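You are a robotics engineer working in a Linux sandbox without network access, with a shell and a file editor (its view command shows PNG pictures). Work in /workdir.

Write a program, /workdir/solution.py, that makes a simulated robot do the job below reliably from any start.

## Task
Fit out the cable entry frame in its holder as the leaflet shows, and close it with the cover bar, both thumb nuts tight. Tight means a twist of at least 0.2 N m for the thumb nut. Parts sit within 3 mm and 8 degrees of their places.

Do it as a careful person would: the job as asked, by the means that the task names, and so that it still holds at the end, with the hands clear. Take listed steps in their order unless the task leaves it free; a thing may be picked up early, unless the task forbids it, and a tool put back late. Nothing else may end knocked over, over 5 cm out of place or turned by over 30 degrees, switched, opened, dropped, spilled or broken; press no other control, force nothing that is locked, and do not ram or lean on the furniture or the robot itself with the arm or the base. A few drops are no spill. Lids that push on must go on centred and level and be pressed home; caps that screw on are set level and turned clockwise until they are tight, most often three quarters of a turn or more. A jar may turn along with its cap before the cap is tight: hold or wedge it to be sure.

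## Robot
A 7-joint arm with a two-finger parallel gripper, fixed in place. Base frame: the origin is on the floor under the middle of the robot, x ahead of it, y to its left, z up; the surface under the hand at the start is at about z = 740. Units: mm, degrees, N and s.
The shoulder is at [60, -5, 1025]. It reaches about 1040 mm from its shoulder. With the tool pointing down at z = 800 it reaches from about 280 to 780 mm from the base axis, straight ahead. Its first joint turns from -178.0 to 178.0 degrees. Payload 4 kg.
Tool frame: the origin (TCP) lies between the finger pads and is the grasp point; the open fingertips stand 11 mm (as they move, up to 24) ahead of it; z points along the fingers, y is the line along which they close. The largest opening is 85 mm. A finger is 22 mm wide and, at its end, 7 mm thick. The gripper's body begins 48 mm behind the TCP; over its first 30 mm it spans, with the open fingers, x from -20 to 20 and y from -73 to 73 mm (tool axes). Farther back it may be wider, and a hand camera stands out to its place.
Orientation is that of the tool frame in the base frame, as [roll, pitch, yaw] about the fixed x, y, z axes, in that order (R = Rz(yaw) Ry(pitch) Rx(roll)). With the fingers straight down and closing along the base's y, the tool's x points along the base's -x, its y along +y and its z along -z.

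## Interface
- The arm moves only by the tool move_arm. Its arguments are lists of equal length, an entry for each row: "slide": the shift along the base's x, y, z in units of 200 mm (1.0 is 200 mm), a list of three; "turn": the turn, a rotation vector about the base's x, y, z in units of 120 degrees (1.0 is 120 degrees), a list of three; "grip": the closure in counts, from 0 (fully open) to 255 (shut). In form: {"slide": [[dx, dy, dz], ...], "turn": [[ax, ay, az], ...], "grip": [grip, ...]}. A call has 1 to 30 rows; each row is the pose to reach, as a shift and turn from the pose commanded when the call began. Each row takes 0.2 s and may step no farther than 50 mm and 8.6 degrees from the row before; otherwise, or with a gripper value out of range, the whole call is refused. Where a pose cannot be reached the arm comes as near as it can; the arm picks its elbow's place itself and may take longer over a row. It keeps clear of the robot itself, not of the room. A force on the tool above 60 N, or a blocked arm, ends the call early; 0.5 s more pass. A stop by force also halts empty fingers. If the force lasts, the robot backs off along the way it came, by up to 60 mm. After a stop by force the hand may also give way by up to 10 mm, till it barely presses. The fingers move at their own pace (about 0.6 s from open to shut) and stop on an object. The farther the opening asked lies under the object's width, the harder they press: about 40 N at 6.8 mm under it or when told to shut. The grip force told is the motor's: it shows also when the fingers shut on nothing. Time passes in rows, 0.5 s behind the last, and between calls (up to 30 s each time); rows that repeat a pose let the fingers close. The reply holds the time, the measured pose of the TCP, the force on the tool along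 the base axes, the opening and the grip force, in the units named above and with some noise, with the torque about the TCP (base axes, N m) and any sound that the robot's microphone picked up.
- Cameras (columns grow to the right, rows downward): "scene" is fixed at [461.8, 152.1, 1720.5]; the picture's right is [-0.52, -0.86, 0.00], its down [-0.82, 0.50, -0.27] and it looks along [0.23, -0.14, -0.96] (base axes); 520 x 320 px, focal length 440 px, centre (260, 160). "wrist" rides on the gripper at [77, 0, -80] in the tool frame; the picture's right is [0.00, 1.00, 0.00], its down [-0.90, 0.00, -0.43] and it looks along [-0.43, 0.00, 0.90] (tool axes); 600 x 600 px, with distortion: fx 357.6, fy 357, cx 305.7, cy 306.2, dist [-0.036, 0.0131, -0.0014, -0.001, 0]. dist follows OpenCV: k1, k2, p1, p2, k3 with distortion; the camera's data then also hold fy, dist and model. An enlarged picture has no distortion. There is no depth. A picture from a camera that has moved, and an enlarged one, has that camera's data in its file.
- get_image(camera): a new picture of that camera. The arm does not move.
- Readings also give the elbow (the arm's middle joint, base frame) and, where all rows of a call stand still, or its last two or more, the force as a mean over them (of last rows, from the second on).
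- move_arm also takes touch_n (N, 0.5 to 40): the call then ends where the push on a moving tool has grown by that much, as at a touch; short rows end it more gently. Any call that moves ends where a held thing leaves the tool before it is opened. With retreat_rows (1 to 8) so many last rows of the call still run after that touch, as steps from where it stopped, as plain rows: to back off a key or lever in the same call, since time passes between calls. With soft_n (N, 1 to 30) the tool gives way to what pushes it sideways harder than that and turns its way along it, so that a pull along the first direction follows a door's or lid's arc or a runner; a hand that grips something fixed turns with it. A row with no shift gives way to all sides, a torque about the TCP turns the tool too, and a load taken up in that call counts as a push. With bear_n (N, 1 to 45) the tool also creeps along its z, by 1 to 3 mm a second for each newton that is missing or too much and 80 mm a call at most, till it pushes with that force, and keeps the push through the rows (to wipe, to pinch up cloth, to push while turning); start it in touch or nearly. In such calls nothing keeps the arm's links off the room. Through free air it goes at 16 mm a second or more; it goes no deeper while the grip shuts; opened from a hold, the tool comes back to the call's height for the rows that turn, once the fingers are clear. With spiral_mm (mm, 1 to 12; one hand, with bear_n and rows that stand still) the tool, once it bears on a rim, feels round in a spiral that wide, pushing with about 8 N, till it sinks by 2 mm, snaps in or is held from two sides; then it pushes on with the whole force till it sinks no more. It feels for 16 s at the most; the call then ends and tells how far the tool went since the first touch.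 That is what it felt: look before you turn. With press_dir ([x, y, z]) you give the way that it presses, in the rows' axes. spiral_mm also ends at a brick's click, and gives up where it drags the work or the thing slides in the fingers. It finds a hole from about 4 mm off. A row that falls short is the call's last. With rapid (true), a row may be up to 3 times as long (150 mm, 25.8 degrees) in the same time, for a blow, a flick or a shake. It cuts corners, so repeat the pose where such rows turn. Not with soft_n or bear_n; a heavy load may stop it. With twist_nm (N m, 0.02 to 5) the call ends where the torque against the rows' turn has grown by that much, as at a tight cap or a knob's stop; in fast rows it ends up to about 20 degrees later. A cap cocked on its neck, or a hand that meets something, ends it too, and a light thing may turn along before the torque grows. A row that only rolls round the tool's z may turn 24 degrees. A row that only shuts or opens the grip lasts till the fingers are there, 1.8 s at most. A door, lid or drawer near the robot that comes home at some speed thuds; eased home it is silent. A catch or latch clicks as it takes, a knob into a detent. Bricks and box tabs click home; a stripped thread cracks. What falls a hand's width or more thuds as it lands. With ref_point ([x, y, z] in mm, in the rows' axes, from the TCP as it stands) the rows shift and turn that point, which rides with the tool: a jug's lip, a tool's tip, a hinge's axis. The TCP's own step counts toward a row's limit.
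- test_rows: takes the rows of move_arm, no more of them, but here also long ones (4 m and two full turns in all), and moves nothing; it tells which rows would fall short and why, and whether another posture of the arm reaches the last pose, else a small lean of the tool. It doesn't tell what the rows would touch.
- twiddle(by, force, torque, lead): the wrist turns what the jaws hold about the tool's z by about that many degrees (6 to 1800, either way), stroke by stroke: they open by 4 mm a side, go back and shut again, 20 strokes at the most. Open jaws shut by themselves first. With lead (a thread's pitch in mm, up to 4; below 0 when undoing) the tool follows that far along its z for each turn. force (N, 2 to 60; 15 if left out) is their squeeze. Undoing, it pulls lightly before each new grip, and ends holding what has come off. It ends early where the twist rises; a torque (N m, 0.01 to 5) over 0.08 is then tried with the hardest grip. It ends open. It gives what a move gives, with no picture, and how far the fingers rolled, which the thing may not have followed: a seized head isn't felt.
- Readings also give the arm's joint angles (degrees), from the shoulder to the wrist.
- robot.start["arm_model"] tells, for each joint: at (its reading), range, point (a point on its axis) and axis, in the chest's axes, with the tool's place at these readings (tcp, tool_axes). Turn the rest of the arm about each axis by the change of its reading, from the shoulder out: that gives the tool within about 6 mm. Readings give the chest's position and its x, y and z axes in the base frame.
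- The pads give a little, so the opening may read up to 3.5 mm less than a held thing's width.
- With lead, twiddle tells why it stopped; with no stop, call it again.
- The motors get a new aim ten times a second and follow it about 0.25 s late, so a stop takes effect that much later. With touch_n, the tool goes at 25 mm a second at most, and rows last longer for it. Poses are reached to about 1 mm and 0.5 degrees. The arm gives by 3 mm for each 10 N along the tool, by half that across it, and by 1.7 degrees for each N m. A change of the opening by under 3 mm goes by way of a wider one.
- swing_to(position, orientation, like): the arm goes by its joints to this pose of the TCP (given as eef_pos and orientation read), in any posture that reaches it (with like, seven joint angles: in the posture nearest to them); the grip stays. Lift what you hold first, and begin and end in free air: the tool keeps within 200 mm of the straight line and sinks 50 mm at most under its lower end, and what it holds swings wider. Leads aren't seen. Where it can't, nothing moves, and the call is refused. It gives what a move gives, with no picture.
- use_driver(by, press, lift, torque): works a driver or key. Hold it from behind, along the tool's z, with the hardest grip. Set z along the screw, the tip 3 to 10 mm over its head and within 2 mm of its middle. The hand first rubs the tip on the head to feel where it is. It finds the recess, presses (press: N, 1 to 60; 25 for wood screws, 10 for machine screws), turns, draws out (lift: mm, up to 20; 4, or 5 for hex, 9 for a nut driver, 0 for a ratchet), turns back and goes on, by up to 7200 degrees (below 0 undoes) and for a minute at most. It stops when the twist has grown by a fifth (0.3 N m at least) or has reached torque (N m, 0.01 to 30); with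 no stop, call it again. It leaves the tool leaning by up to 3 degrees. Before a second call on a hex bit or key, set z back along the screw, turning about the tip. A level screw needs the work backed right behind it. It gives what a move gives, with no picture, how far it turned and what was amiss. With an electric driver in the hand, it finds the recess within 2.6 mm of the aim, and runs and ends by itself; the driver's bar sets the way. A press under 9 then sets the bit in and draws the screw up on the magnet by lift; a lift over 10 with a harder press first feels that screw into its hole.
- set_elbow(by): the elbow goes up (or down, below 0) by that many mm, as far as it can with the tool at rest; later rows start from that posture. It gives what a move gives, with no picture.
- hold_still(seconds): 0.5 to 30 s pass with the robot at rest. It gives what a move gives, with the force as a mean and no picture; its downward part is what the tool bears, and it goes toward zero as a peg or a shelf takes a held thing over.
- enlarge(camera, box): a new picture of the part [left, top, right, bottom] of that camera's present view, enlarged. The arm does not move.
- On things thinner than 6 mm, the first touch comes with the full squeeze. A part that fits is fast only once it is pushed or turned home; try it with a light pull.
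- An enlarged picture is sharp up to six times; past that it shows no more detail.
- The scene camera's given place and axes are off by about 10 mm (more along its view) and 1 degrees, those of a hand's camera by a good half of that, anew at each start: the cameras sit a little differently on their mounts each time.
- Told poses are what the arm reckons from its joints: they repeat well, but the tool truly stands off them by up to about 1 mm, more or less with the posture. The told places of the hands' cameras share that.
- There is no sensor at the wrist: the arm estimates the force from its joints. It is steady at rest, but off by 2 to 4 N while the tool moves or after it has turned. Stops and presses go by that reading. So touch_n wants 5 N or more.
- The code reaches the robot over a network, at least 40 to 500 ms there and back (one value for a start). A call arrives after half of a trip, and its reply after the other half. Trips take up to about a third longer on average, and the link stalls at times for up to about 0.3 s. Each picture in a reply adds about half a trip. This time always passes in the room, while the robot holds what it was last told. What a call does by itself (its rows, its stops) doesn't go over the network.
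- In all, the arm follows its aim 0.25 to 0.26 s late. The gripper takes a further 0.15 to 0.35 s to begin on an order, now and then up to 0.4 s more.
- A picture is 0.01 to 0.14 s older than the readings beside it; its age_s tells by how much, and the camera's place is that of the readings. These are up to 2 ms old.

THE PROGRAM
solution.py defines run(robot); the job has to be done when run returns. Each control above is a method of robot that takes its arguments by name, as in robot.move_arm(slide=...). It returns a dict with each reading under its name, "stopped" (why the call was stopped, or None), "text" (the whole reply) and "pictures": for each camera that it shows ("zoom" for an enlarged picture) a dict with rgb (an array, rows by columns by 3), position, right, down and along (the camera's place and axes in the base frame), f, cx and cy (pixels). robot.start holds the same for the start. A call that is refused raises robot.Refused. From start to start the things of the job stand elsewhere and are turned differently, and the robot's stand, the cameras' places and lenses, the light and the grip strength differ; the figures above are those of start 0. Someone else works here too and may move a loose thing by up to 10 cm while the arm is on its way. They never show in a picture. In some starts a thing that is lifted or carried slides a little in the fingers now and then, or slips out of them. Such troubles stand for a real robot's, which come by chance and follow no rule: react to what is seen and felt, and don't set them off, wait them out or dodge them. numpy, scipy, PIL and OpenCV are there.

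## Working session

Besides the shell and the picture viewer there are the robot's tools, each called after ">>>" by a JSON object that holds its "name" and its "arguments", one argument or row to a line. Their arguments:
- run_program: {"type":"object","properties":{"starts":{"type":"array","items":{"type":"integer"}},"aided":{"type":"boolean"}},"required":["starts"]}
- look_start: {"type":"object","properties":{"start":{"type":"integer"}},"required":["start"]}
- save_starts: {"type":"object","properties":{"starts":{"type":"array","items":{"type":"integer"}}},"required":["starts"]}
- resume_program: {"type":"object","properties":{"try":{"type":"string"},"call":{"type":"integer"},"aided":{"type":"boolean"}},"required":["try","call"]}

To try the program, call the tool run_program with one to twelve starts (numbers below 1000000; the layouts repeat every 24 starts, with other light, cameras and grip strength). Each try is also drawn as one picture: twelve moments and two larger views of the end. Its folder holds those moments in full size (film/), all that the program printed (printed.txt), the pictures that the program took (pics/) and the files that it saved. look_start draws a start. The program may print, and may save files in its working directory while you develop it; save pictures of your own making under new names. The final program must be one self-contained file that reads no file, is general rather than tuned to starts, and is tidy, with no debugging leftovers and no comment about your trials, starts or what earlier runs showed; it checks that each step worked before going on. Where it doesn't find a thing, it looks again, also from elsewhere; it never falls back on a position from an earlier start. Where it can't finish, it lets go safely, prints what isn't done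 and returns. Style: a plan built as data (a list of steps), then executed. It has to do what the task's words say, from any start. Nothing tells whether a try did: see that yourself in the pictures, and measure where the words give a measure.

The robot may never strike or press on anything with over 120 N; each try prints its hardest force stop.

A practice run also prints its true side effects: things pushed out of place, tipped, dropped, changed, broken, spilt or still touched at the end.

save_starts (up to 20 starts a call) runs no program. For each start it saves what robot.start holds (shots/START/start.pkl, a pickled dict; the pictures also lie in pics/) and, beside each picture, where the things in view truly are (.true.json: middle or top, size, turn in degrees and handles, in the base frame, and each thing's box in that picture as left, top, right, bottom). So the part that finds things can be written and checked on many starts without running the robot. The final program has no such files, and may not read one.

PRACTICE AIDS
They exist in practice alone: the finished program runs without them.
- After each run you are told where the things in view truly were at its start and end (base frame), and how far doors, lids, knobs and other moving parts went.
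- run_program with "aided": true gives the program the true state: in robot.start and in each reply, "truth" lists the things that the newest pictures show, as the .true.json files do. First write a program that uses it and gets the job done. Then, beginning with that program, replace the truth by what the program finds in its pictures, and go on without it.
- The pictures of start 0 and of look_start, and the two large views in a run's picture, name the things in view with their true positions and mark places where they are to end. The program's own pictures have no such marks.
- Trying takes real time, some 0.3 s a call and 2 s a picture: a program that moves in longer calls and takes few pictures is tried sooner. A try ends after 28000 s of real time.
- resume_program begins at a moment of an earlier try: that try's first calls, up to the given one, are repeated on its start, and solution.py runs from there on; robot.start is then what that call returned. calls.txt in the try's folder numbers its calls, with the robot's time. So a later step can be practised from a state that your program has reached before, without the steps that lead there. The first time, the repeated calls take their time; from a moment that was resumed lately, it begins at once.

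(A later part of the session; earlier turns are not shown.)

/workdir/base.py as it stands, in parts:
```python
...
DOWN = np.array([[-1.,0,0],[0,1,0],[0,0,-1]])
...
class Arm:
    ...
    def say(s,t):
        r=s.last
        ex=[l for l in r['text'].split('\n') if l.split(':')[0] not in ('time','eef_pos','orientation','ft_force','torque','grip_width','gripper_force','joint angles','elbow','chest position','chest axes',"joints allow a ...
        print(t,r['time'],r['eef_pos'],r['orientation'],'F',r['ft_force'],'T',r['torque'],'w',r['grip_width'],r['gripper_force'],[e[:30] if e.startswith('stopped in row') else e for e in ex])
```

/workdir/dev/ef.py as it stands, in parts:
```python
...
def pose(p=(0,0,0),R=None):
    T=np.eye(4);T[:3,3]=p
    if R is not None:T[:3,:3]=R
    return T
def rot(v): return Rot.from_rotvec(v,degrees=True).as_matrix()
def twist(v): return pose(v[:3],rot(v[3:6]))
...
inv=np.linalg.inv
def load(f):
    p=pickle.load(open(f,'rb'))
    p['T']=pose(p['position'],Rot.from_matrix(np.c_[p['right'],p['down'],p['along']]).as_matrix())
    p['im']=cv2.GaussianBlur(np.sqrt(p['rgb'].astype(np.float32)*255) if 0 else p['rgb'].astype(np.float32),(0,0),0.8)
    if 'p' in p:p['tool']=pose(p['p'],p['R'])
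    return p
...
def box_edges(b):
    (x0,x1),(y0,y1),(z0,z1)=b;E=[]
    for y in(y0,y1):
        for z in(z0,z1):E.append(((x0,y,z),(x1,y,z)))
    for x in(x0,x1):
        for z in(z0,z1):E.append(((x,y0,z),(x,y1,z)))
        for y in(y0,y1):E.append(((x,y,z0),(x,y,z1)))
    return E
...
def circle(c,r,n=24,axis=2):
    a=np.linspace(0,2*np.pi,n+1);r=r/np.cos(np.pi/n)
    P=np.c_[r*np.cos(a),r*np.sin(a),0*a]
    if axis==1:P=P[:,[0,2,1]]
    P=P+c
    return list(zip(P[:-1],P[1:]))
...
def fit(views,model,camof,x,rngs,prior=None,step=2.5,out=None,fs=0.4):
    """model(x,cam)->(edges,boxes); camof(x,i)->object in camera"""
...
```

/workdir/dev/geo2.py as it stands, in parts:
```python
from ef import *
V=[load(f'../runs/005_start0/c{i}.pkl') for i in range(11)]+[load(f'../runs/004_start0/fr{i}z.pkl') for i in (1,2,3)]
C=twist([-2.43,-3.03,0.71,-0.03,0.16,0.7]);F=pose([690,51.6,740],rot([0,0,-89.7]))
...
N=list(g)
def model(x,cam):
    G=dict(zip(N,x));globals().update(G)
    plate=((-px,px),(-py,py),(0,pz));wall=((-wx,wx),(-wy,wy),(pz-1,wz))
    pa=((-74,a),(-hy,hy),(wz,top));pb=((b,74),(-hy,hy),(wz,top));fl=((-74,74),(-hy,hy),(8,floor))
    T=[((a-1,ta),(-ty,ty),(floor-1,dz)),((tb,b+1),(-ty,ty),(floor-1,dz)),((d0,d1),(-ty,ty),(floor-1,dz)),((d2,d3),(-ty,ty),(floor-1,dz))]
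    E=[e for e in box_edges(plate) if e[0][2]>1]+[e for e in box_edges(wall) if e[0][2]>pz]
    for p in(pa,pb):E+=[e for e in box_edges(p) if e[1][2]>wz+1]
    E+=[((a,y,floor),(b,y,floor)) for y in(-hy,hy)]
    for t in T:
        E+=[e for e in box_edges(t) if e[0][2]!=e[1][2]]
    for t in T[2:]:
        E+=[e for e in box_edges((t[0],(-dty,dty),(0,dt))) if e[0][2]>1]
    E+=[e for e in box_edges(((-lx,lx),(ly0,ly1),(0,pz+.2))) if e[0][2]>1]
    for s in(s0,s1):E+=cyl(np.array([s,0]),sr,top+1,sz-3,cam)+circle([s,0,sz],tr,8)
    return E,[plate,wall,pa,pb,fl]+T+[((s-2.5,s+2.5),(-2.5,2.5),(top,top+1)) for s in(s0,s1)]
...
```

View /workdir/pics/m1.png

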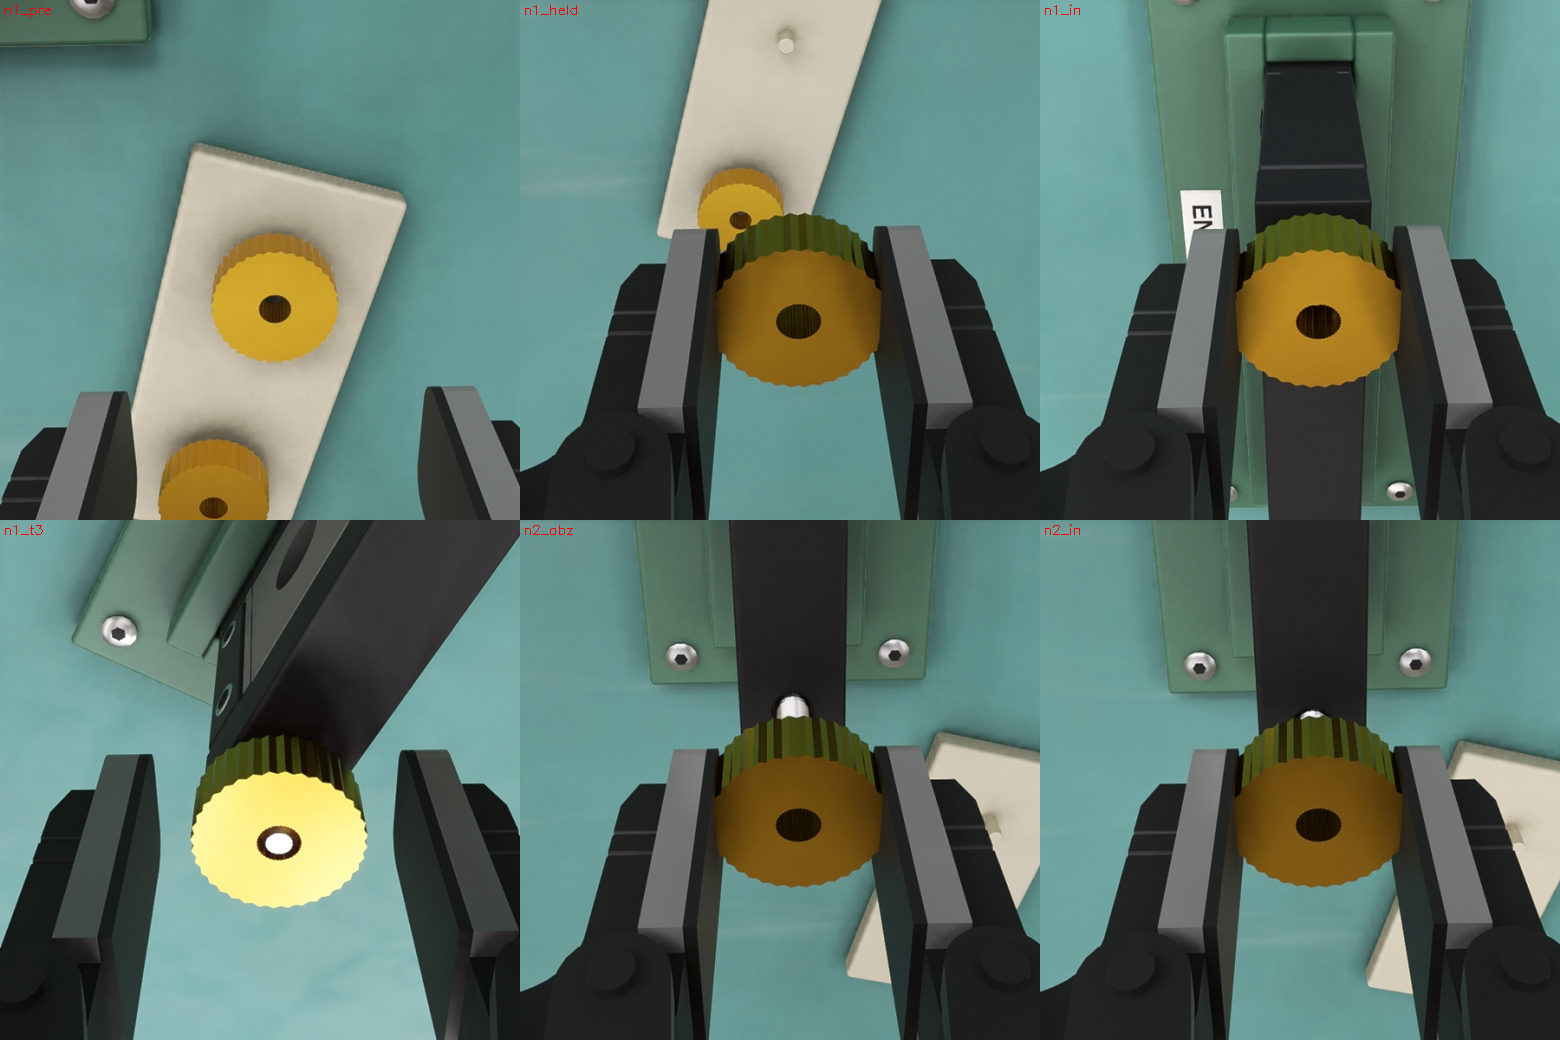

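```bash
cd /workdir/dev && cat > geo7.py <<'E'
from ef import *
src=open('geo2.py').read()
g={'px': 99.6, 'py': 39.33, 'pz': 6.5, 'wx': 81.55, 'wy': 19.73, 'wz': 19.4, 'lx': 32.17, 'ly0': -35.62, 'ly1': -24.48, 'hy': 9.8, 'a': -61.95, 'b': 53.4, 'ta': -58.35, 'tb': 50.1, 'ty': 6.58, 'top': 65.9, 'floor': 23.8, 'd0': -20.14, 'd1': -12.6, 'd2': 4.46, 'd3': 11.97, 'dz': 58.0, 's0': -66.2, 's1': 66.2, 'sr': 3, 'tr': 1.96, 'dt': 65.9, 'dty': 5.3, 'sz': 92.3, 'lz': 8.3}
N=list(g);exec(src[src.index('def model'):src.index('T0=[')].replace("(0,pz+.2)","(0,lz)"));fm=model;gx=np.array(list(g.values()))
V=[load(f'../runs/005_start0/c{i}.pkl') for i in range(11)]
M0=inv(V[0]['tool'])@V[0]['T'];M0[:3,3]=[77,0,-81]
for v in V: v['tool']=pose(v['p'],v['T'][:3,:3]@M0[:3,:3].T)
F=pose([689.6,51,740],rot([0,0,-90]))
x=fit(V,lambda x,c:fm(gx,c),lambda x,i:inv(V[i]['tool']@M0@twist(x[:6]))@F@twist([x[6],x[7],0,0,0,0]),[-2.2,-2.7,2.7,.19,.16,.75,0,0],[5,3,2],step=3)
print(x);M=M0@twist(x[:6]);F=F@twist([x[6],x[7],0,0,0,0]);print(M,F[:3,3])
def sm(x,c):
    return sum([circle([a*x[0],b*x[1],x[2]],x[3],12) for a in(-1,1) for b in(-1,1)],[]),fm(gx,c)[1]
print('screws',fit(V,sm,lambda x,i:inv(V[i]['tool']@M)@F,[91.2,30.7,8.7,4.7],[3,2],step=3))
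G=[load(f'../runs/005_start0/g{i}.pkl') for i in (0,60,120,160,195)]
def pm(w):
  def m(x,c):
    tip,L,y0,y1=x[:4];E=[]
    for s in(-1,1):
        E+=[e for e in box_edges(((0,11),(s*(w/2+y0),s*(w/2+y1)),(tip-L,tip))) if e[0][0]>1]
    return E,[]
  return m
for v in G:
    x0=np.array([11+57.15*(np.sqrt(1-((v['w']/2-5.6)/57.15)**2)-.763),37.5,1.3,7.3,0,0,0,0,0,0])
    x=fit([v],pm(v['w']),lambda x,i:inv(M)@twist(x[4:]),x0,[4,3,2,2],step=.7,out=f"g{int(v['w'])}_",prior=lambda x:np.tile((x-x0)*[0,0,0,0,.01,0,5,.01,.01,.01],20));print(v['w'],x0[0],x)
def nm(x,c):
    a=np.arctan2(c[1],c[0]);lo=[e for e in circle([0,0,-x[1]],x[0],72) if np.cos(np.arctan2(e[0][1],e[0][0])-a)>.35]
    return circle([0,0,0],x[0],72)+circle([0,0,0],x[2],24)+lo,[]
for f,p in[('n1_pre',[753.6,-100,763]),('n2_pre',[738,-154,763]),('n1_t3',[689.6,117.1,832]),('n1_in',[689.6,117.1,838])]:
    v=load(f'../runs/008_start0/{f}.pkl');x0=np.array([12.75,9.5,3.45,0,0,0,0,0,0])
    print(f,fit([v],nm,lambda x,i:inv(v['tool']@M)@pose(p)@twist(x[3:]),x0,[8,5,4],step=5,out=f,fs=2,prior=lambda x:np.tile((x-x0)*[0,0,0,0,0,5,0,0,5],20)))
pickle.dump((M,F),open('m0.pkl','wb'))
E
python3 geo7.py; python3 -c "
import cv2,numpy as np
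a=cv2.imread('g85_0.png')[740:1100,120:480];b=cv2.imread('g85_0.png')[740:1100,800:1160];c=cv2.imread('n1_in0.png')[450:930,400:880]
cv2.imwrite('../pics/m1.png',np.hstack([cv2.resize(i,(500,500)) for i in (a,b,c)]))"
```

```text
median 0.32204892149494563 7138
[-2.26 -4.04  3.77 -0.1   0.13  0.95 -0.07  0.23]
[[ -0.01  -0.9   -0.43  79.02]
 [  1.    -0.02   0.    -2.26]
 [ -0.01  -0.43   0.9  -75.86]
 [  0.     0.     0.     1.  ]] [689.83  51.07 740.  ]
median 0.49834721084535566 436
screws [90.43 30.09  8.53  4.19]
median 0.005576033048685742 426
85.2 10.950519740094181 [ 9.46 36.19  1.81  6.93 -0.   -0.07  0.   -0.01 -0.13  0.15]
median 0.006500644318981098 439
65.2 17.76440705756966 [19.02 38.97  1.77  6.89  0.   -0.08 -0.    0.   -0.11  0.12]
median 0.004122172597805132 426
45.2 21.95756402965199 [21.13 36.92  1.71  6.83 -0.   -0.09  0.    0.04 -0.18  0.21]
median 0.0014103188589725424 402
32.0 23.590301618783425 [18.53 32.71  1.77  6.89  0.   -0.08  0.    0.01 -0.12  0.12]
median 2.2010272532734053e-10 234
20.0 24.374919426671852 [-10.14   3.22   1.73   6.84  -0.    -0.05  -0.    -0.11  -0.09   0.1 ]
median 1.517328321378531e-08 304
n1_pre [13.09  8.93  3.32  0.14 -0.15 -0.    0.23  0.11  0.  ]
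median 7.766651632566876e-08 304
n2_pre [13.1   8.81  3.32  0.52 -0.26  0.    0.59 -0.    0.  ]
median 1.6785264635121612e-08 302
n1_t3 [13.08  9.09  3.31 -0.45 -0.38 -0.    0.13  0.11  0.  ]
median 3.5055691693804936e-08 298
n1_in [13.    9.32  3.31 -0.17 -0.52 -0.   -0.74  0.25 -0.  ]
```

View /workdir/pics/m1.png

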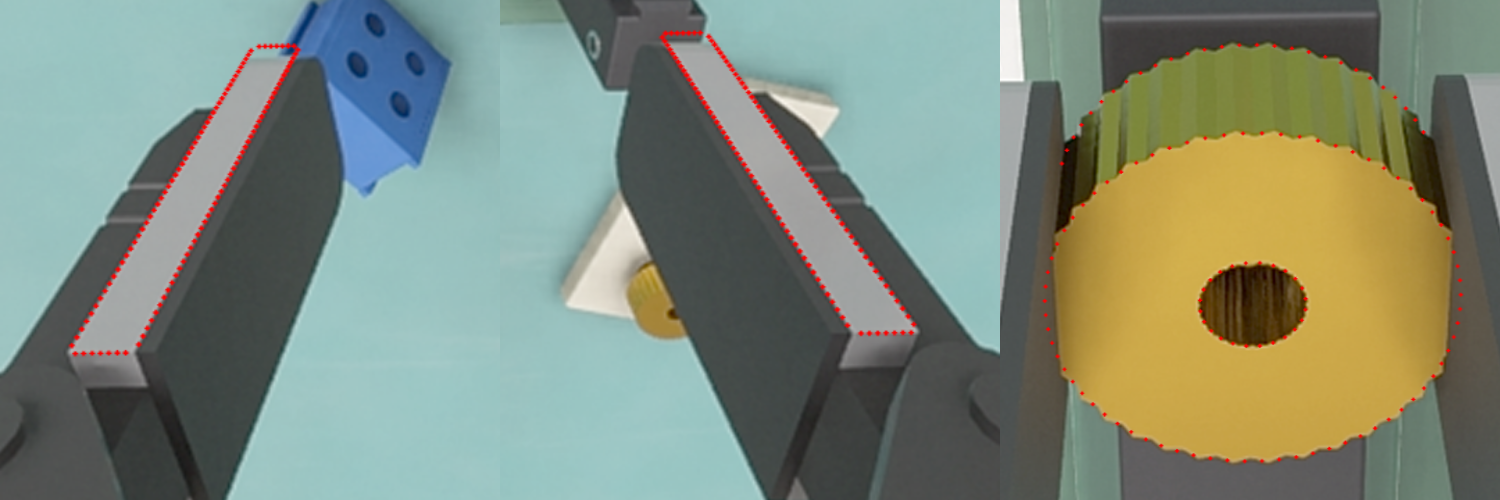

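```bash
cd /workdir/dev && sed -i 's/-.763),37.5,1.3,7.3/-.763)-3.2,34.4,1.75,6.87/; s/\[91.2,30.7,8.7,4.7\],\[3,2\]/[91,31,8.3,4.75],[2,1.5]/' geo7.py && cat >> geo7.py <<'E'
v=G[3]
def back(u,X):
    d=M[:3,:3]@[(u[0]*1.2-v['cx'])/v['f'],((u[1]-500)*1.2-v['cy'])/v['f'],1];return M[:3,3]+d*(X-M[0,3])/d[0]
for u,X in [((335,818),7),((345,835),7),((360,870),9),((352,885),13.5),((375,893),13.5),((425,893),13.5),((450,895),13.5),((500,935),13.5),((420,990),19)]:print(u,back(u,X))
E
python3 geo7.py | grep -v median | sed -n '6,11p;16,30p'
```

```text
screws [90.41 30.13  8.6   4.23]
85.2 7.750519740094181 [ 7.97 34.69  1.82  6.94 -0.   -0.08 -0.   -0.03 -0.11  0.08]
65.2 14.56440705756966 [14.62 34.53  1.77  6.9  -0.   -0.08 -0.    0.02 -0.05  0.17]
45.2 18.75756402965199 [18.87 34.61  1.71  6.83  0.   -0.09  0.    0.02 -0.12  0.15]
32.0 20.390301618783425 [20.28 34.47  1.77  6.89 -0.   -0.08  0.    0.01 -0.16  0.12]
20.0 21.174919426671853 [21.05 34.44  1.73  6.84  0.   -0.08  0.   -0.01 -0.16  0.11]
(335, 818) [ 7.   29.27 15.03]
(345, 835) [ 7.   30.32  5.31]
(360, 870) [  9.    29.43 -12.39]
(352, 885) [ 13.5   23.56 -21.43]
(375, 893) [ 13.5   28.72 -24.01]
(425, 893) [ 13.5   41.56 -24.28]
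(450, 895) [ 13.5   47.59 -25.  ]
(500, 935) [ 13.5   52.37 -35.38]
(420, 990) [ 19.    26.41 -48.11]
```

```bash
cd /workdir/dev && cat > geo8.py <<'E'
from ef import *
M,F=pickle.load(open('m0.pkl','rb'));DOWN=np.diag([-1.,1,-1])
for nm,W,tip,c,yaw in [('grey',21,10,(526,192),-128),('blue',21,10,(507,-55),-56),('green',10.5,4,(671,231),-65),('red',10.5,4,(590,-186),-72)]:
    V=[load(f'../runs/007_start0/{nm}_{k}.pkl') for k in('held','pre')]+[load(f'../runs/004_start0/{nm}z.pkl')]
    def model(x,cam):
        b,gy,h,hy,cy,cz,w,ins,hz=x[:9]
        B=[((-b,b),(-hy+ins,hy-ins),(-h+ins,h-ins)),((-w,w),(gy,hy),(-h,h)),((-w,w),(-hy,-gy),(-h,h))];E=[]
        for sx in(-1,1):
          for sz in(-1,1):
            E+=[((sx*b,-6.5,sz*(h-ins)),(sx*b,6.5,sz*(h-ins))),((-b+1,sx*(hy-ins),sz*(h-ins)),(b-1,sx*(hy-ins),sz*(h-ins)))]
            E+=[((sx*w,sz*hy,-h),(sx*w,sz*hy,h)),((sx*w,sz*gy,-h+cz),(sx*w,sz*gy,h-cz))]
            for sy in(-1,1):
                E+=[((sx*w,sy*cy,sz*h),(sx*w,sy*hy,sz*h)),((sx*w,sy*gy,sz*(h-cz)),(sx*w,sy*cy,sz*h)),((sx*w,sy*hy,sz*h),(sx*b,sy*hy,sz*h))]
                if nm=='blue':E+=circle([sx*8.55,sy*hy,sz*hz],3.95,12,1)
        return E,B
    x0=np.r_[W-2.9,7.6,W,10,8.8,2,W,.3,9,np.zeros(18)]
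    T=[inv(M)@pose([0,0,23.5+tip-W],DOWN),inv(V[1]['tool']@M)@pose([c[0]-.3,c[1]+.9,740+W],rot([0,0,yaw])),inv(V[2]['T']@twist([-2.2,-3.6,3.7,-.1,.13,.95]))@pose([c[0],c[1]+1.5,740+W],rot([0,0,yaw]))]
    cam=lambda x,i:T[i]@twist(x[9+6*i:15+6*i])
    x=fit(V,model,cam,x0,[10,6,4],step=1,prior=lambda x:np.tile((x-x0)*np.r_[[9]*9,[0,0,.1,1,1,0]*3],20))
    x=fit(V,model,cam,x,[3,3,2],step=.6,out=nm,prior=lambda x:np.tile((x-x0)*np.r_[[.1]*6,30,.1,.1,[0,0,0,.1,.1,0]*3],20))
    print(nm,x[:9],x[9:].reshape(3,6))
E
python3 geo8.py | grep -v median
```

```text
grey [18.5   6.84 20.98 10.07  7.97  1.7  21.    0.5   9.  ] [[ 0.08 -0.09  0.22 -0.12 -0.03  0.04]
 [-0.21  0.13  0.37 -0.07 -0.03 -0.01]
 [-0.15  0.48  0.29 -0.07  0.04  0.05]]
blue [18.47  6.83 20.8  10.04  7.69  1.15 21.    0.08  8.5 ] [[-0.53  0.11  1.24 -0.03  0.59  0.32]
 [-0.26 -0.01  0.94  0.02 -0.29 -0.03]
 [ 0.03  0.68  0.76 -0.09 -0.05 -0.07]]
green [ 8.02  6.91 10.49 10.09  7.95  1.46 10.5   0.5   9.  ] [[ 0.33 -0.01  0.1  -0.28  2.72 -0.38]
 [ 0.13 -0.24 -0.02 -0.03  0.1  -0.34]
 [-0.33  1.14  0.56  0.18  0.02 -0.23]]
red [ 8.15  6.99 10.78 10.2   8.19  1.48 10.5   0.73  9.  ] [[ 2.14  0.07 -1.47 -0.77  2.55 -0.19]
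 [ 1.73  0.42 -1.81  0.01  0.08  0.25]
 [ 0.54  1.42 -1.72  0.19  0.05  0.32]]
```

```bash
mkdir -p /workdir/src && cd /workdir/src && cat > a_model.py <<'E'
"""Fits out a cable entry frame: four grommets, the cover bar and two thumb nuts.

Things are found by their colour in the hand camera and measured by laying their
edges over enlarged pictures. Each part is measured again in the fingers before
it goes in, and in its seat afterwards. Units: mm, degrees, N and N m.
"""
from dataclasses import dataclass
from functools import cached_property
from itertools import product

import cv2
import numpy as np
from numpy.linalg import inv, norm
from scipy.spatial.transform import Rotation


# ---------------------------------------------------------------- geometry

X, Y, Z = np.eye(3)
DOWN = np.diag([-1.0, 1.0, -1.0])  # the tool's axes: fingers down, heading 0
SIDES = (-1, 1)


def rot(vector):
    return Rotation.from_rotvec(vector, degrees=True).as_matrix()


def rotvec(axes):
    return Rotation.from_matrix(axes).as_rotvec(degrees=True)


def pose(at=(0, 0, 0), axes=np.eye(3)):
    result = np.eye(4)
    result[:3, :3], result[:3, 3] = axes, at
    return result


def apply(where, points):
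    return np.asarray(points, float) @ where[:3, :3].T + where[:3, 3]


def moved(where, shift=(0, 0, 0), turn=(0, 0, 0)):
    """The pose shifted, and turned about its own origin."""
    return pose(where[:3, 3] + shift, rot(turn) @ where[:3, :3])


def unit(vector):
    return vector / np.maximum(norm(vector, axis=-1, keepdims=True), 1e-9)


def angle(a, b):
    return np.degrees(np.arccos(np.clip(unit(a) @ unit(b), -1, 1)))


def turn_onto(a, b):
    return unit(np.cross(a, b)) * angle(a, b)


def bearing(vector):
    return np.degrees(np.arctan2(vector[1], vector[0]))


def wrapped(degrees, about=0.0, period=360.0):
    return about + (degrees - about + period / 2) % period - period / 2


def span(extent, step):
    count = int(extent / step)
    return np.arange(-count, count + 1) * float(step)


def lattice(xs, ys, zs):
    return np.array(list(product(xs, ys, zs)), float)


# ---------------------------------------------------------------- shapes

class Shape:
    """Points along a thing's edges, and the solids that may hide such points."""

    def __init__(self, spacing):
        self.spacing = spacing
        self.points, self.tangents = np.empty((0, 3)), np.empty((0, 3))
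        self.weights = np.empty(0)
        self.boxes, self.drums = [], []

    def _add(self, points, tangents, weight):
        self.points = np.vstack([self.points, points])
        self.tangents = np.vstack([self.tangents, np.broadcast_to(tangents, points.shape)])
        self.weights = np.r_[self.weights, np.broadcast_to(weight, len(points))]

    def line(self, start, end, weight=1.0):
        along = np.subtract(end, start, dtype=float)
        count = max(1, int(norm(along) / self.spacing))
        shares = np.arange(1, count + 1)[:, None] / (count + 1)
        self._add(start + shares * along, unit(along), weight)

    def loop(self, corners, weight=1.0):
        for start, end in zip(corners, corners[1:] + corners[:1]):
            self.line(start, end, weight)

    def rectangle(self, xs, ys, z, weight=1.0):
        self.loop([(xs[i], ys[j], z) for i, j in ((0, 0), (1, 0), (1, 1), (0, 1))], weight)

    def ring(self, centre, radius, plane=(X, Y), weight=1.0):
        count = max(10, int(2 * np.pi * radius / self.spacing))
        a = np.linspace(0, 2 * np.pi, count, endpoint=False)[:, None]
        u, v = plane
        self._add(centre + radius * (np.cos(a) * u + np.sin(a) * v),
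                  np.cos(a) * v - np.sin(a) * u, weight)

    def solid(self, xs, ys, zs):
        self.boxes.append(np.sort(np.array([xs, ys, zs], float)).T)

    def block(self, xs, ys, zs):
        self.solid(xs, ys, zs)
        for z in zs:
            self.rectangle(xs, ys, z)
        for x, y in product(xs, ys):
            self.line((x, y, zs[0]), (x, y, zs[1]))

    def drum(self, x, radius, zs):
        self.drums.append((x, radius, *zs))

    @cached_property
    def hulls(self):
        """All solids as boxes."""
        return self.boxes + [np.array([(x - r, -r, low), (x + r, r, high)])
                             for x, r, low, high in self.drums]

    @cached_property
    def filling(self):
        """Points well inside the first solid."""
        low, high = self.hulls[0]
        shares = np.linspace(0.2, 0.8, 6)
        return low + lattice(shares, shares, shares) * (high - low)

    def hides(self, points, eye, slack=0.12):
        """Which points lie behind this shape, seen from the eye."""
        rays = eye - points
        rays[np.abs(rays) < 1e-9] = 1e-9
        hidden = np.zeros(len(points), bool)
        for low, high in self.boxes:
            a, b = (low + slack - points) / rays, (high - slack - points) / rays
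            hidden |= np.minimum(a, b).max(1).clip(min=0) < np.maximum(a, b).min(1).clip(max=1)
        for x, radius, low, high in self.drums:
            a, b = ((z - points[:, 2]) / rays[:, 2] for z in (low + slack, high - slack))
            enter, leave = np.minimum(a, b).clip(min=0), np.maximum(a, b).clip(max=1)
            flat, way = points[:, :2] - (x, 0), rays[:, :2]
            nearest = (-(flat * way).sum(1) / (way * way).sum(1)).clip(enter, leave)
            hidden |= (enter < leave) & (norm(flat + nearest[:, None] * way, axis=1) < radius - slack)
        return hidden

    def outline(self, eye):
        """The edges that show from the eye: points, tangents and weights."""
        edges = Shape(self.spacing)
        edges._add(self.points, self.tangents, self.weights)
        for (x, radius, low, high), side in product(self.drums, SIDES):
            flat = eye[:2] - (x, 0)
            a = np.arctan2(flat[1], flat[0]) + side * np.arccos(radius / max(norm(flat), radius))
            foot = np.array([x + radius * np.cos(a), radius * np.sin(a), low])
            edges.line(foot, foot + (high - low) * Z)
        keep = ~self.hides(edges.points, eye)
        return edges.points[keep], edges.tangents[keep], edges.weights[keep]

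    def distance(self, points):
        """How far the nearest of the points is from the solids; below 0 inside."""
        return min(np.maximum(low - points, points - high).max(1).min() for low, high in self.hulls)


# The frame's origin is on the table under its middle; x points away from the post marked A.
FLOOR, RIM, STUD_TOP, STUD_X = 23.9, 65.9, 92.3, 66.15
BAR_HEIGHT, NUT_HEIGHT = 10.8, 15.0


def frame_shape():
    shape = Shape(2.5)
    for half_x, half_y, top in ((99.6, 39.35, 6.5), (81.55, 19.75, 19.4)):  # the holder
        shape.solid((-half_x, half_x), (-half_y, half_y), (0, top))
        shape.rectangle((-half_x, half_x), (-half_y, half_y), top, weight=0.15)
    shape.rectangle((-32.15, 32.15), (-35.6, -24.5), 8.3)  # its label
    for i, j in product(SIDES, SIDES):  # its screws
        shape.ring((90.4 * i, 30.1 * j, 8.6), 4.2, weight=0.5)
    faces = (-9.8, 9.8)
    shape.solid((-74, 74), faces, (8, FLOOR))
    for y in faces:
        shape.line((-62, y, FLOOR), (53.4, y, FLOOR), weight=0.5)
    for xs in ((-74, -62), (53.4, 74)):  # the posts
        shape.solid(xs, faces, (8, RIM))
        shape.rectangle(xs, faces, RIM)
        for x, y in product(xs, faces):
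            shape.line((x, y, FLOOR), (x, y, RIM))
    for xs in ((-63, -58.35), (-20.15, -12.6), (4.45, 12), (50.1, 54.4)):  # the tongues
        shape.solid(xs, (-6.6, 6.6), (8, RIM))
        for x, y in product(xs, (-6.6, 6.6)):
            shape.line((x, y, FLOOR), (x, y, RIM - 5))
    for side in SIDES:  # the studs
        shape.drum(side * STUD_X, 3, (RIM, STUD_TOP - 2))
        shape.ring((side * STUD_X, 0, STUD_TOP), 2, weight=0.5)
    return shape


def grommet_shape(size, holes=()):
    """A block with rounded edges and two flanges down either side; holes are (x, z, radius)."""
    shape = Shape(size / 35)
    half, body = size / 2, size / 2 - 2.5
    shape.solid((-body, body), (-9.55, 9.55), (0.45 - half, half - 0.45))
    for i, j in product(SIDES, SIDES):
        z = j * (half - 0.45)
        shape.line((i * body, -6.5, z), (i * body, 6.5, z), weight=0.4)
        shape.line((1 - body, i * 9.55, z), (body - 1, i * 9.55, z), weight=0.4)
        shape.solid((i * (body - 0.5), i * half), (j * 6.85, j * 10.05), (-half, half))
        profile = [(6.85, half - 1.6), (8, half), (10.05, half)]
        profile += [(y, -z) for y, z in reversed(profile)]
        shape.loop([(i * half, j * y, z) for y, z in profile])
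        for y, z in profile[1:5]:
            shape.line((i * body, j * y, z), (i * half, j * y, z))
    for (x, z, radius), side in product(holes, SIDES):
        shape.ring((x, side * 9.9, z), radius, plane=(X, Z))
    return shape


def bar_shape():
    shape = Shape(1.5)
    shape.block((-74, 74), (-9.85, 9.85), (-BAR_HEIGHT / 2, BAR_HEIGHT / 2))
    for i, j in product(SIDES, SIDES):
        shape.ring((i * STUD_X, 0, j * BAR_HEIGHT / 2), 3.65, weight=2)
    return shape


def nut_shape():
    shape = Shape(0.6)
    for radius, zs in ((13.05, (-1.5, 7.5)), (7, (-7.5, -1.5))):  # head and collar
        shape.drum(0, radius, zs)
        for z in zs:
            shape.ring((0, 0, z), radius)
    for side in SIDES:
        shape.ring((0, 0, side * 7.5), 3.3, weight=2)
    return shape


def fingertip(opening):
    """How far the fingertips stand ahead of the TCP."""
    return np.sqrt(57.15 ** 2 - (opening / 2 - 5.6) ** 2) - 32.65


def pads_shape(opening):
    """The bright sides of the finger pads, which face the camera."""
    shape = Shape(0.8)
    front, back = fingertip(opening) - 3.1, fingertip(opening) - 37.65
    for side in SIDES:
        inner, outer = side * (opening / 2 + 1.8), side * (opening / 2 + 6.92)
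        shape.loop([(11, inner, front), (11, outer, front), (11, outer, back), (11, inner, back)])
    return shape


def gripper_shape(opening):
    shape = Shape(8)
    tip, inner = fingertip(opening), opening / 2 + 0.3
    for side in SIDES:
        for half_x, thickness, zs in ((11, 7, (tip - 38, tip)), (8, 14, (tip - 42, tip - 8)),
                                      (14, 17, (-50, tip - 39)), (14, 36, (-50, tip - 47))):
            shape.block((-half_x, half_x), (side * inner, side * (inner + thickness)), zs)
    shape.block((-20, 20), (-64, 64), (-80, -48))
    shape.block((-38, 38), (-45, 45), (-150, -78))
    return shape


@dataclass(frozen=True, eq=False)
class Part:
    """A kind of loose part. Its origin is its middle; it goes in with its z up."""
    name: str
    colour: str
    shape: Shape
    size: tuple
    grip_depth: float  # how far the fingertips reach past its middle
    mouth: float       # the height at which its guides begin
    caught: float      # how far it must be down its guides before it is let go
    round: bool = False

    @property
    def radius(self):
        return norm(self.shape.points, axis=1).max()

    @property
    def rests(self):
        """The ways in which it can lie on a level surface."""
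        turns = (0 * X, 90 * X, 180 * X if self.round else 90 * Y)
        return [rot(turn) for turn in turns if np.abs(rot(turn)[2]) @ self.size < 60]


FRAME = frame_shape()
GREY = Part("large grey grommet", "grey", grommet_shape(42, [(0, 0, 8)]), (42, 20, 42), 11, RIM, 25)
BLUE = Part("large blue grommet", "blue",
            grommet_shape(42, [(8.5 * i, 8.5 * j, 4) for i, j in product(SIDES, SIDES)]),
            (42, 20, 42), 11, RIM, 25)
GREEN = Part("small green grommet", "green", grommet_shape(21, [(0, 0, 4.5)]), (21, 20, 21), 7, RIM, 25)
RED = Part("small red grommet", "red", grommet_shape(21), (21, 20, 21), 7, RIM, 12)
BAR = Part("cover bar", "black", bar_shape(), (148, 20, BAR_HEIGHT), 8, STUD_TOP, 15)
NUT = Part("thumb nut", "brass", nut_shape(), (26, 26, NUT_HEIGHT), 5.5, STUD_TOP, 5, round=True)
E
cat > b_vision.py <<'E'


# ---------------------------------------------------------------- pictures

class Picture:
    """A picture without distortion from the hand's camera."""

    def __init__(self, data, tool, mount, opening):
        self.rgb = np.asarray(data["rgb"], np.float32)
        self.smooth = cv2.GaussianBlur(self.rgb, (0, 0), 1.0)
        self.f, self.centre = data["f"], np.array([data["cx"], data["cy"]])
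        self.tool, self.camera = tool, tool @ mount
        self.eye = self.camera[:3, 3]
        self.gripper = (gripper_shape(opening), tool)

    def project(self, points, camera=None):
        local = apply(inv(self.camera if camera is None else camera), points)
        return local[..., :2] / local[..., 2:].clip(min=1) * self.f + self.centre

    def at_height(self, pixel, z):
        ray = self.camera[:3, :3] @ np.r_[(pixel - self.centre) / self.f, 1]
        return self.eye + ray * (z - self.eye[2]) / ray[2]

    def scale(self, point):
        """Pixels to the mm at that point."""
        return self.f / max(apply(inv(self.camera), point)[2], 30)

    def contains(self, pixels, margin=0):
        return ((pixels >= margin) & (pixels < np.array(self.rgb.shape[1::-1]) - 1 - margin)).all(-1)

    def look_up(self, layer, points):
        """The layer's values where the points appear; zero outside the picture."""
        pixels = self.project(points)
        inside = self.contains(pixels)
        index = np.rint(pixels * inside[..., None]).astype(int)
        return layer[index[..., 1], index[..., 0]] * inside

    def shows(self, points, blockers):
        keep = self.contains(self.project(points), margin=4)
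        for shape, where in blockers:
            keep &= ~shape.hides(apply(inv(where), points), apply(inv(where), self.eye))
        return keep

    def outline(self, shape, where, blockers):
        """The edge points that should show, with their normals in the picture and their weights."""
        local, tangents, weights = shape.outline(apply(inv(where), self.eye))
        points = apply(where, local)
        along = self.project(apply(where, local + 0.1 * tangents)) - self.project(points)
        foreshortening = (norm(along, axis=1) / (0.1 * self.scale(where[:3, 3]))).clip(max=1)
        normals = unit(along)[:, ::-1] * (-1, 1)
        keep = self.shows(points, blockers)
        return local[keep], normals[keep], (weights * foreshortening)[keep]

    @cached_property
    def faintest(self):
        """The least slope of colour that counts as an edge and not as grain."""
        return max(1.8, 2.5 * np.median(norm(np.diff(self.smooth[::4], axis=1), axis=2)))

    def edges_near(self, pixels, normals, reach):
        """How far along each normal the likeliest edge lies, and how clear it is, from 0 to 1."""
        steps = span(reach + 1.5, 0.5)
        profile = 0
        for aside in span(2, 1):
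            at = (pixels + aside * normals[:, ::-1] * (-1, 1))[:, None] + steps[:, None] * normals[:, None]
            profile = profile + cv2.remap(self.smooth, at.astype(np.float32), None, cv2.INTER_LINEAR,
                                          borderMode=cv2.BORDER_REPLICATE) / 5
        slope = norm(profile[:, 2:] - profile[:, :-2], axis=2)
        before, here, after = slope[:, :-2], slope[:, 1:-1], slope[:, 2:]
        steps = steps[2:-2]
        peaks = (here > before) & (here >= after) & (here > self.faintest)
        best = (peaks * np.sqrt(here) * np.exp(-1.4 * (steps / reach) ** 2)).argmax(1)
        before, here, after, found = (a[np.arange(len(best)), best] for a in (before, here, after, peaks))
        fraction = 0.25 * (before - after) / np.minimum(before - 2 * here + after, -1e-6)
        return (steps[best] + fraction) * found, (here / (3 * self.faintest)).clip(max=1) * found

    def edge_field(self, blur):
        """Edges as complex numbers: twice the normal's direction, and a length of up to 1."""
        soft = cv2.GaussianBlur(self.rgb, (0, 0), blur) * 2.5 * blur
        slope = np.gradient(soft, axis=1) + 1j * np.gradient(soft, axis=0)
        strength = np.sqrt((np.abs(slope) ** 2).sum(2)) + 1e-6
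        return (slope ** 2).sum(2) / (strength * (strength + 25))


def colour_masks(picture, white, table):
    """Masks by colour name, given how white and the table look in this light."""
    rgb = cv2.GaussianBlur(picture.rgb, (0, 0), 0.8) / white + 1e-3
    hue, saturation, value = cv2.split(cv2.cvtColor(rgb.astype(np.float32), cv2.COLOR_RGB2HSV))
    tint, neutral, table_tint = unit(rgb), unit(np.ones(3)), unit(table / white)
    off_table, off_neutral = norm(tint - table_tint, axis=2), norm(tint - neutral, axis=2)
    bare = (off_table < 0.17) & (off_table < off_neutral)
    value /= np.median(value[bare] if bare.mean() > 0.03 else value)
    lit = value > 0.12
    return {
        "table": bare & (value > 0.35),
        "red": lit & (saturation > 0.45) & (np.abs(wrapped(hue)) < 18),
        "brass": lit & (saturation > 0.3) & (hue > 22) & (hue < 85),
        "green": lit & (saturation > 0.45) & (hue > 90) & (hue < 142),
        "blue": lit & (saturation > 0.45) & (hue > 205) & (hue < 250),
        "grey": (off_neutral < 0.07) & ~bare & (value > 0.28) & (value < 1.15),
        "black": (value < 0.25) | ((value < 0.65) & (off_neutral < 0.1) & ~bare),
    }


# ---------------------------------------------------------------- fitting shapes to pictures

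@dataclass
class Fit:
    """A shape's pose, and the edges of the picture that bear it out."""
    picture: Picture
    where: np.ndarray
    support: float = 0.0  # the share of the expected edges that were found
    points: np.ndarray = None
    pixels: np.ndarray = None
    normals: np.ndarray = None
    weights: np.ndarray = None

    def misses(self, where, camera=None):
        """How far each found edge lies from that of the shape at this pose, in mm."""
        pixels = self.picture.project(apply(where, self.points), camera)
        return ((pixels - self.pixels) * self.normals).sum(1) / self.picture.scale(self.where[:3, 3])


def solve(misses, weights, values, spread, tolerance, rounds=4):
    """Robust least squares over values that are expected within the spread of zero."""
    prior = np.diag(np.asarray(spread, float) ** -2)
    for _ in range(rounds):
        miss = misses(values)
        slopes = np.array([misses(values + step) - miss for step in 0.01 * np.eye(len(values))]) / 0.01
        weighted = slopes * weights / (tolerance ** 2 + miss ** 2)
        values = values - np.linalg.solve(weighted @ slopes.T + prior, weighted @ miss + prior @ values)
    return values


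def refine(picture, shape, guess, blockers, spread, axes=np.eye(3), reach=2.0):
    """Lays the shape on the picture's edges. The spread is the guess's along and about the axes."""
    def place(values):
        return moved(guess, axes @ values[:3], axes @ values[3:])

    scale = picture.scale(guess[:3, 3])
    near = max(0.4, 1.2 / scale)
    values = np.zeros(6)
    for width in np.geomspace(max(reach, 2 * near), 2 * near, 4):
        where = place(values)
        points, normals, weights = picture.outline(shape, where, blockers)
        if len(points) < 15:
            return Fit(picture, guess)
        pixels = picture.project(apply(where, points))
        offsets, clearness = picture.edges_near(pixels, normals, width * scale)
        fit = Fit(picture, where, 0.0, points, pixels + offsets[:, None] * normals, normals,
                  120 * weights * clearness / weights.sum())
        values = solve(lambda v: fit.misses(place(v)), fit.weights, values, spread, width / 3)
    fit.where = place(values)
    fit.support = np.average((clearness > 0) & (np.abs(fit.misses(fit.where)) < near), weights=weights)
    return fit


def match(picture, shape, guesses, shifts, step, blockers, spread, axes=np.eye(3), keep=3):
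    """Tries each guess at each shift, refines the likeliest and gives the best fit."""
    field = picture.edge_field(max(1.0, 0.45 * step * picture.scale(guesses[0][:3, 3])))
    ranked = []
    for guess in guesses:
        points, normals, weights = picture.outline(shape, guess, blockers)
        if len(points) < 15:
            continue
        some = slice(None, None, max(1, len(points) // 120))
        edges = picture.look_up(field, apply(guess, points[some]) + shifts[:, None])
        agreement = (edges * (normals[some] @ (1, -1j)) ** 2).real
        scores = np.average(agreement, axis=1, weights=weights[some])
        for _ in range(2):
            best = scores.argmax()
            ranked.append((scores[best], moved(guess, shifts[best])))
            scores[norm(shifts - shifts[best], axis=1) < 2.5 * step] = -1
    ranked.sort(key=lambda entry: -entry[0])
    fits = [refine(picture, shape, guess, blockers, spread, axes, 1.5 * step) for _, guess in ranked[:keep]]
    return max(fits, key=lambda fit: fit.support, default=Fit(picture, guesses[0]))


def calibrate(mount, pad_fits, frame_fits):
    """The camera's pose on the tool and the level frame's pose that suit all fits together."""
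    seen = frame_fits[-1].where
    frame = pose(seen[:3, 3], rot(bearing(seen[:3, 0]) * Z))

    def unpack(values):
        return moved(mount, values[:3], values[3:6]), moved(frame, values[6:9], values[9] * Z)

    def misses(values):
        camera, where = unpack(values)
        return np.concatenate([fit.misses(np.eye(4), camera) for fit in pad_fits]
                              + [fit.misses(where, fit.picture.tool @ camera) for fit in frame_fits])

    weights = np.concatenate([3 * fit.weights for fit in pad_fits] + [fit.weights for fit in frame_fits])
    values = np.zeros(10)
    for tolerance in (5, 1, 0.3):
        values = solve(misses, weights, values, [8] * 3 + [1] * 3 + [20] * 4, tolerance)
    return unpack(values)


class Survey:
    """A picture taken straight down from high up, sorted into table, parts and larger things."""

    def __init__(self, picture, table_z, white):
        self.picture, self.table_z = picture, table_z
        self.scale = picture.f / (picture.eye[2] - table_z)
        self.in_sight = ~self.silhouette(*picture.gripper, margin=8)
        self.table_colour = np.median(picture.rgb[self.in_sight], axis=0)
        masks = colour_masks(picture, white, self.table_colour)
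        self.large = self._wider_than(~masks["table"], 95) & self.in_sight
        self.masks = {name: mask & self.in_sight & ~self.large for name, mask in masks.items()}
        self.depth_in_large = self._depth(self.large)
        self.free_around = self._depth(cv2.medianBlur(np.uint8(self.masks["table"]), 5))

    def _depth(self, mask):
        return cv2.distanceTransform(np.uint8(mask), cv2.DIST_L2, 5) / self.scale

    def _wider_than(self, mask, width):
        """The parts of the mask that are so wide, if it goes on beyond the picture."""
        rim = int(width * self.scale)
        closed = cv2.morphologyEx(np.uint8(mask), cv2.MORPH_CLOSE, np.ones((3, 3)))
        cores = self._depth(np.pad(closed, rim, constant_values=1)) > width / 2
        return (self._depth(~cores) <= width / 2 + 2)[rim:-rim, rim:-rim]

    def silhouette(self, shape, where, margin=2):
        mask = np.zeros(self.picture.rgb.shape[:2], np.uint8)
        for box in shape.hulls:
            corners = apply(where, lattice(*box.T))
            if apply(inv(self.picture.camera), corners)[:, 2].min() > 10:
                cv2.fillConvexPoly(mask, cv2.convexHull(np.int32(self.picture.project(corners))), 1)
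        return cv2.dilate(mask, np.ones((2 * margin + 1,) * 2)) > 0

    def blobs(self, colour, size, known=()):
        """The middles of the patches that might be a thing of this size, the likeliest first."""
        mask = self.masks[colour].copy()
        for shape, where in known:
            mask &= ~self.silhouette(shape, where)
        mask = cv2.morphologyEx(np.uint8(mask), cv2.MORPH_CLOSE, np.ones((3, 3)))
        mask = cv2.morphologyEx(mask, cv2.MORPH_OPEN, np.ones((5, 5)))
        found = []
        for contour in cv2.findContours(mask, cv2.RETR_EXTERNAL, cv2.CHAIN_APPROX_SIMPLE)[0]:
            middle, sides, _ = cv2.minAreaRect(contour)
            ratios = (np.sort(sides) + 1) / self.scale / 1.15 / np.sort(size[:2])
            oddness = np.abs(np.log(ratios)).sum() + 1 - cv2.contourArea(contour) / max(np.prod(sides), 1)
            if oddness < 2:
                found.append((oddness, middle))
        return [np.array(middle) for _, middle in sorted(found)]

    def value_at(self, layer, points, height=0):
        return self.picture.look_up(layer, points * (1, 1, 0) + (self.table_z + height) * Z)

    def overlap(self, points, loose):
        """How deep the points reach into the leaning leaflet or the loose parts."""
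        heights = (2 * self.value_at(self.depth_in_large, points)).clip(max=270)
        for part in loose:
            mask, height = self.masks[part.colour], part.size[2]
            under = self.value_at(mask, points) & self.value_at(mask, points, height)
            heights = np.maximum(heights, height * under)
        return ((self.table_z + heights + 8 - points[:, 2]) * (heights > 0)).max(initial=0)
E
cd ../dev; cat > lib.py <<'E'
import pickle,glob,time,sys
exec(''.join(open(f).read() for f in sorted(glob.glob('/workdir/src/[a-e]_*.py'))))
np.set_printoptions(precision=2,suppress=True,linewidth=170)
def draw(fit,shape,bl=(),size=400):
    p=fit.picture;im=cv2.resize(np.uint8(p.rgb[...,::-1]),(size,size),interpolation=cv2.INTER_AREA)
    P,_,_=p.outline(shape,fit.where,bl)
    for u in p.project(apply(fit.where,P)):cv2.circle(im,tuple(np.int32(np.rint(((u+.5)*size/600-.5)*8))),6,(255,0,255),-1,cv2.LINE_AA,3)
    cv2.putText(im,'%.2f'%fit.support,(3,14),0,.5,(0,0,255),1)
    return im
def sheet(ims,n,f='/workdir/pics/m1.png'):
    ims=list(ims)
    while len(ims)%n:ims.append(ims[0]*0)
    cv2.imwrite(f,np.vstack([np.hstack(ims[i:i+n]) for i in range(0,len(ims),n)]))
def told(d): return pose(d['position'],Rotation.from_matrix(np.c_[d['right'],d['down'],d['along']]).as_matrix())
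M0=pose([77,0,-81],rot(-25.47*Y)@rot(90*Z))
def loadp(f,mount):
    d=pickle.load(open(f,'rb'));p=Picture(d,pose(d['p'],told(d)[:3,:3]@M0[:3,:3].T),mount,d['w']);p.d=d;return p
PARTS={p.name:p for p in(GREY,BLUE,GREEN,RED,BAR,NUT)}
E
cat > t1.py <<'E'
exec(open('lib.py').read())
out={};ims=[]
for s in (24,25,26,27,29,30,33,35):
    D=f'../runs/009_start{s}/';t=time.time()
    p=loadp(D+'top.pkl',M0);pads=pads_shape(p.d['w'])
    f=match(p,pads,[p.tool],lattice(span(16,1.5),span(16,1.5),span(20,2)),1.5,[],[5]*3+[.6]*3)
    M=inv(f.where)@p.camera
    fits=[];F=pose([692,46,742],rot(-91*Z))
    for i in range(4):
        q=loadp(D+f'c{i}.pkl',M)
        fits.append(match(q,FRAME,[F],lattice(span(12,2),span(12,2),span(9,3)),2,[q.gripper],[5]*3+[2]*3));F=fits[-1].where
    M2,F=calibrate(M,[f],fits)
    print(s,round(f.support,2),M[:3,3],np.array([g.support for g in fits]),M2[:3,3],rotvec(M2[:3,:3]@M0[:3,:3].T),F[:3,3],round(bearing(F[:3,0]),2),round(time.time()-t,1))
    print('    ',np.array([np.median(np.abs(g.misses(F,g.picture.tool@M2))) for g in fits]),np.median(np.abs(f.misses(np.eye(4),M2))).round(3))
    q=fits[2].picture;lab=q.project(apply(fits[2].where,lattice(span(30,1),-30+span(4.5,1.5),[8.3]))).astype(int)
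    c=q.smooth[lab[:,1],lab[:,0]];white=np.percentile(c,70,axis=0)
    out[s]=(M2,F,white)
    sv=Survey(loadp(D+'top.pkl',M2),F[2,3],white);print('    ',white,sv.table_colour)
    im=np.zeros((600,600,3),np.uint8)+255
    for k,c in dict(table=(200,200,120),grey=(128,128,128),black=(0,0,0),red=(0,0,255),green=(0,200,0),blue=(255,0,0),brass=(0,200,255)).items():im[sv.masks[k]]=c
    im[sv.large]=(200,0,200);ims.append(cv2.resize(im,(400,400),interpolation=cv2.INTER_AREA))
sheet(ims,4);pickle.dump(out,open('cal.pkl','wb'))
E
python3 t1.py
```

```text
24 1.0 [ 80.29   2.03 -88.59] [0.87 0.85 0.8  0.81] [ 80.98   1.7  -88.03] [ 0.01 -0.21 -1.04] [689.94  50.   739.88] -89.84 1.1
     [0.32 0.26 0.32 0.35] 0.068
     [243.13 249.44 248.37] [137. 193. 190.]
25 1.0 [ 70.06   0.62 -73.98] [0.89 0.86 0.83 0.87] [ 70.28   0.69 -73.75] [0.12 0.39 0.08] [689.76  49.76 739.82] -90.05 1.0
     [0.21 0.15 0.13 0.22] 0.015
     [236.27 230.75 223.77] [119. 166. 161.]
26 1.0 [ 78.93  -1.65 -85.51] [0.88 0.86 0.83 0.89] [ 79.36  -2.07 -85.2 ] [-0.06 -0.44 -0.25] [690.35  49.82 740.32] -89.77 1.1
     [0.31 0.33 0.23 0.28] 0.024
     [232.02 231.65 224.64] [133. 193. 187.]
27 0.99 [ 73.9   -0.69 -75.92] [0.89 0.85 0.84 0.91] [ 74.13  -0.78 -75.71] [ 0.32 -0.2   0.07] [690.29  50.52 740.  ] -89.74 1.0
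     [0.31 0.22 0.14 0.35] 0.028
     [226.2  227.39 223.59] [112. 165. 163.]
29 1.0 [ 83.86   5.65 -79.09] [0.89 0.89 0.88 0.87] [ 84.02   5.3  -79.  ] [-0.31  0.15 -0.54] [689.76  49.57 739.67] -90.02 1.0
     [0.46 0.28 0.17 0.37] 0.021
     [210.98 216.35 213.02] [115. 167. 163.]
30 1.0 [ 75.07  -7.06 -71.53] [0.87 0.89 0.84 0.91] [ 75.13  -7.21 -71.43] [-0.13  0.23 -0.1 ] [690.16  49.09 739.36] -90.02 1.0
     [0.22 0.14 0.12 0.27] 0.024
     [213.02 216.8  209.07] [117. 169. 160.]
33 0.99 [ 74.01   1.05 -80.71] [0.9  0.85 0.82 0.88] [ 74.46   1.06 -80.3 ] [-0.33 -0.88  0.26] [689.97  49.64 740.22] -90.09 1.1
     [0.23 0.17 0.18 0.19] 0.034
     [225.82 232.48 232.91] [116. 173. 173.]
35 1.0 [ 76.49  -5.24 -76.25] [0.9  0.82 0.86 0.85] [ 76.77  -5.49 -75.96] [-0.15 -0.64 -0.31] [689.9   49.92 739.85] -89.95 0.9
     [0.25 0.2  0.17 0.22] 0.032
     [221.67 225.69 220.74] [119. 176. 171.]
```

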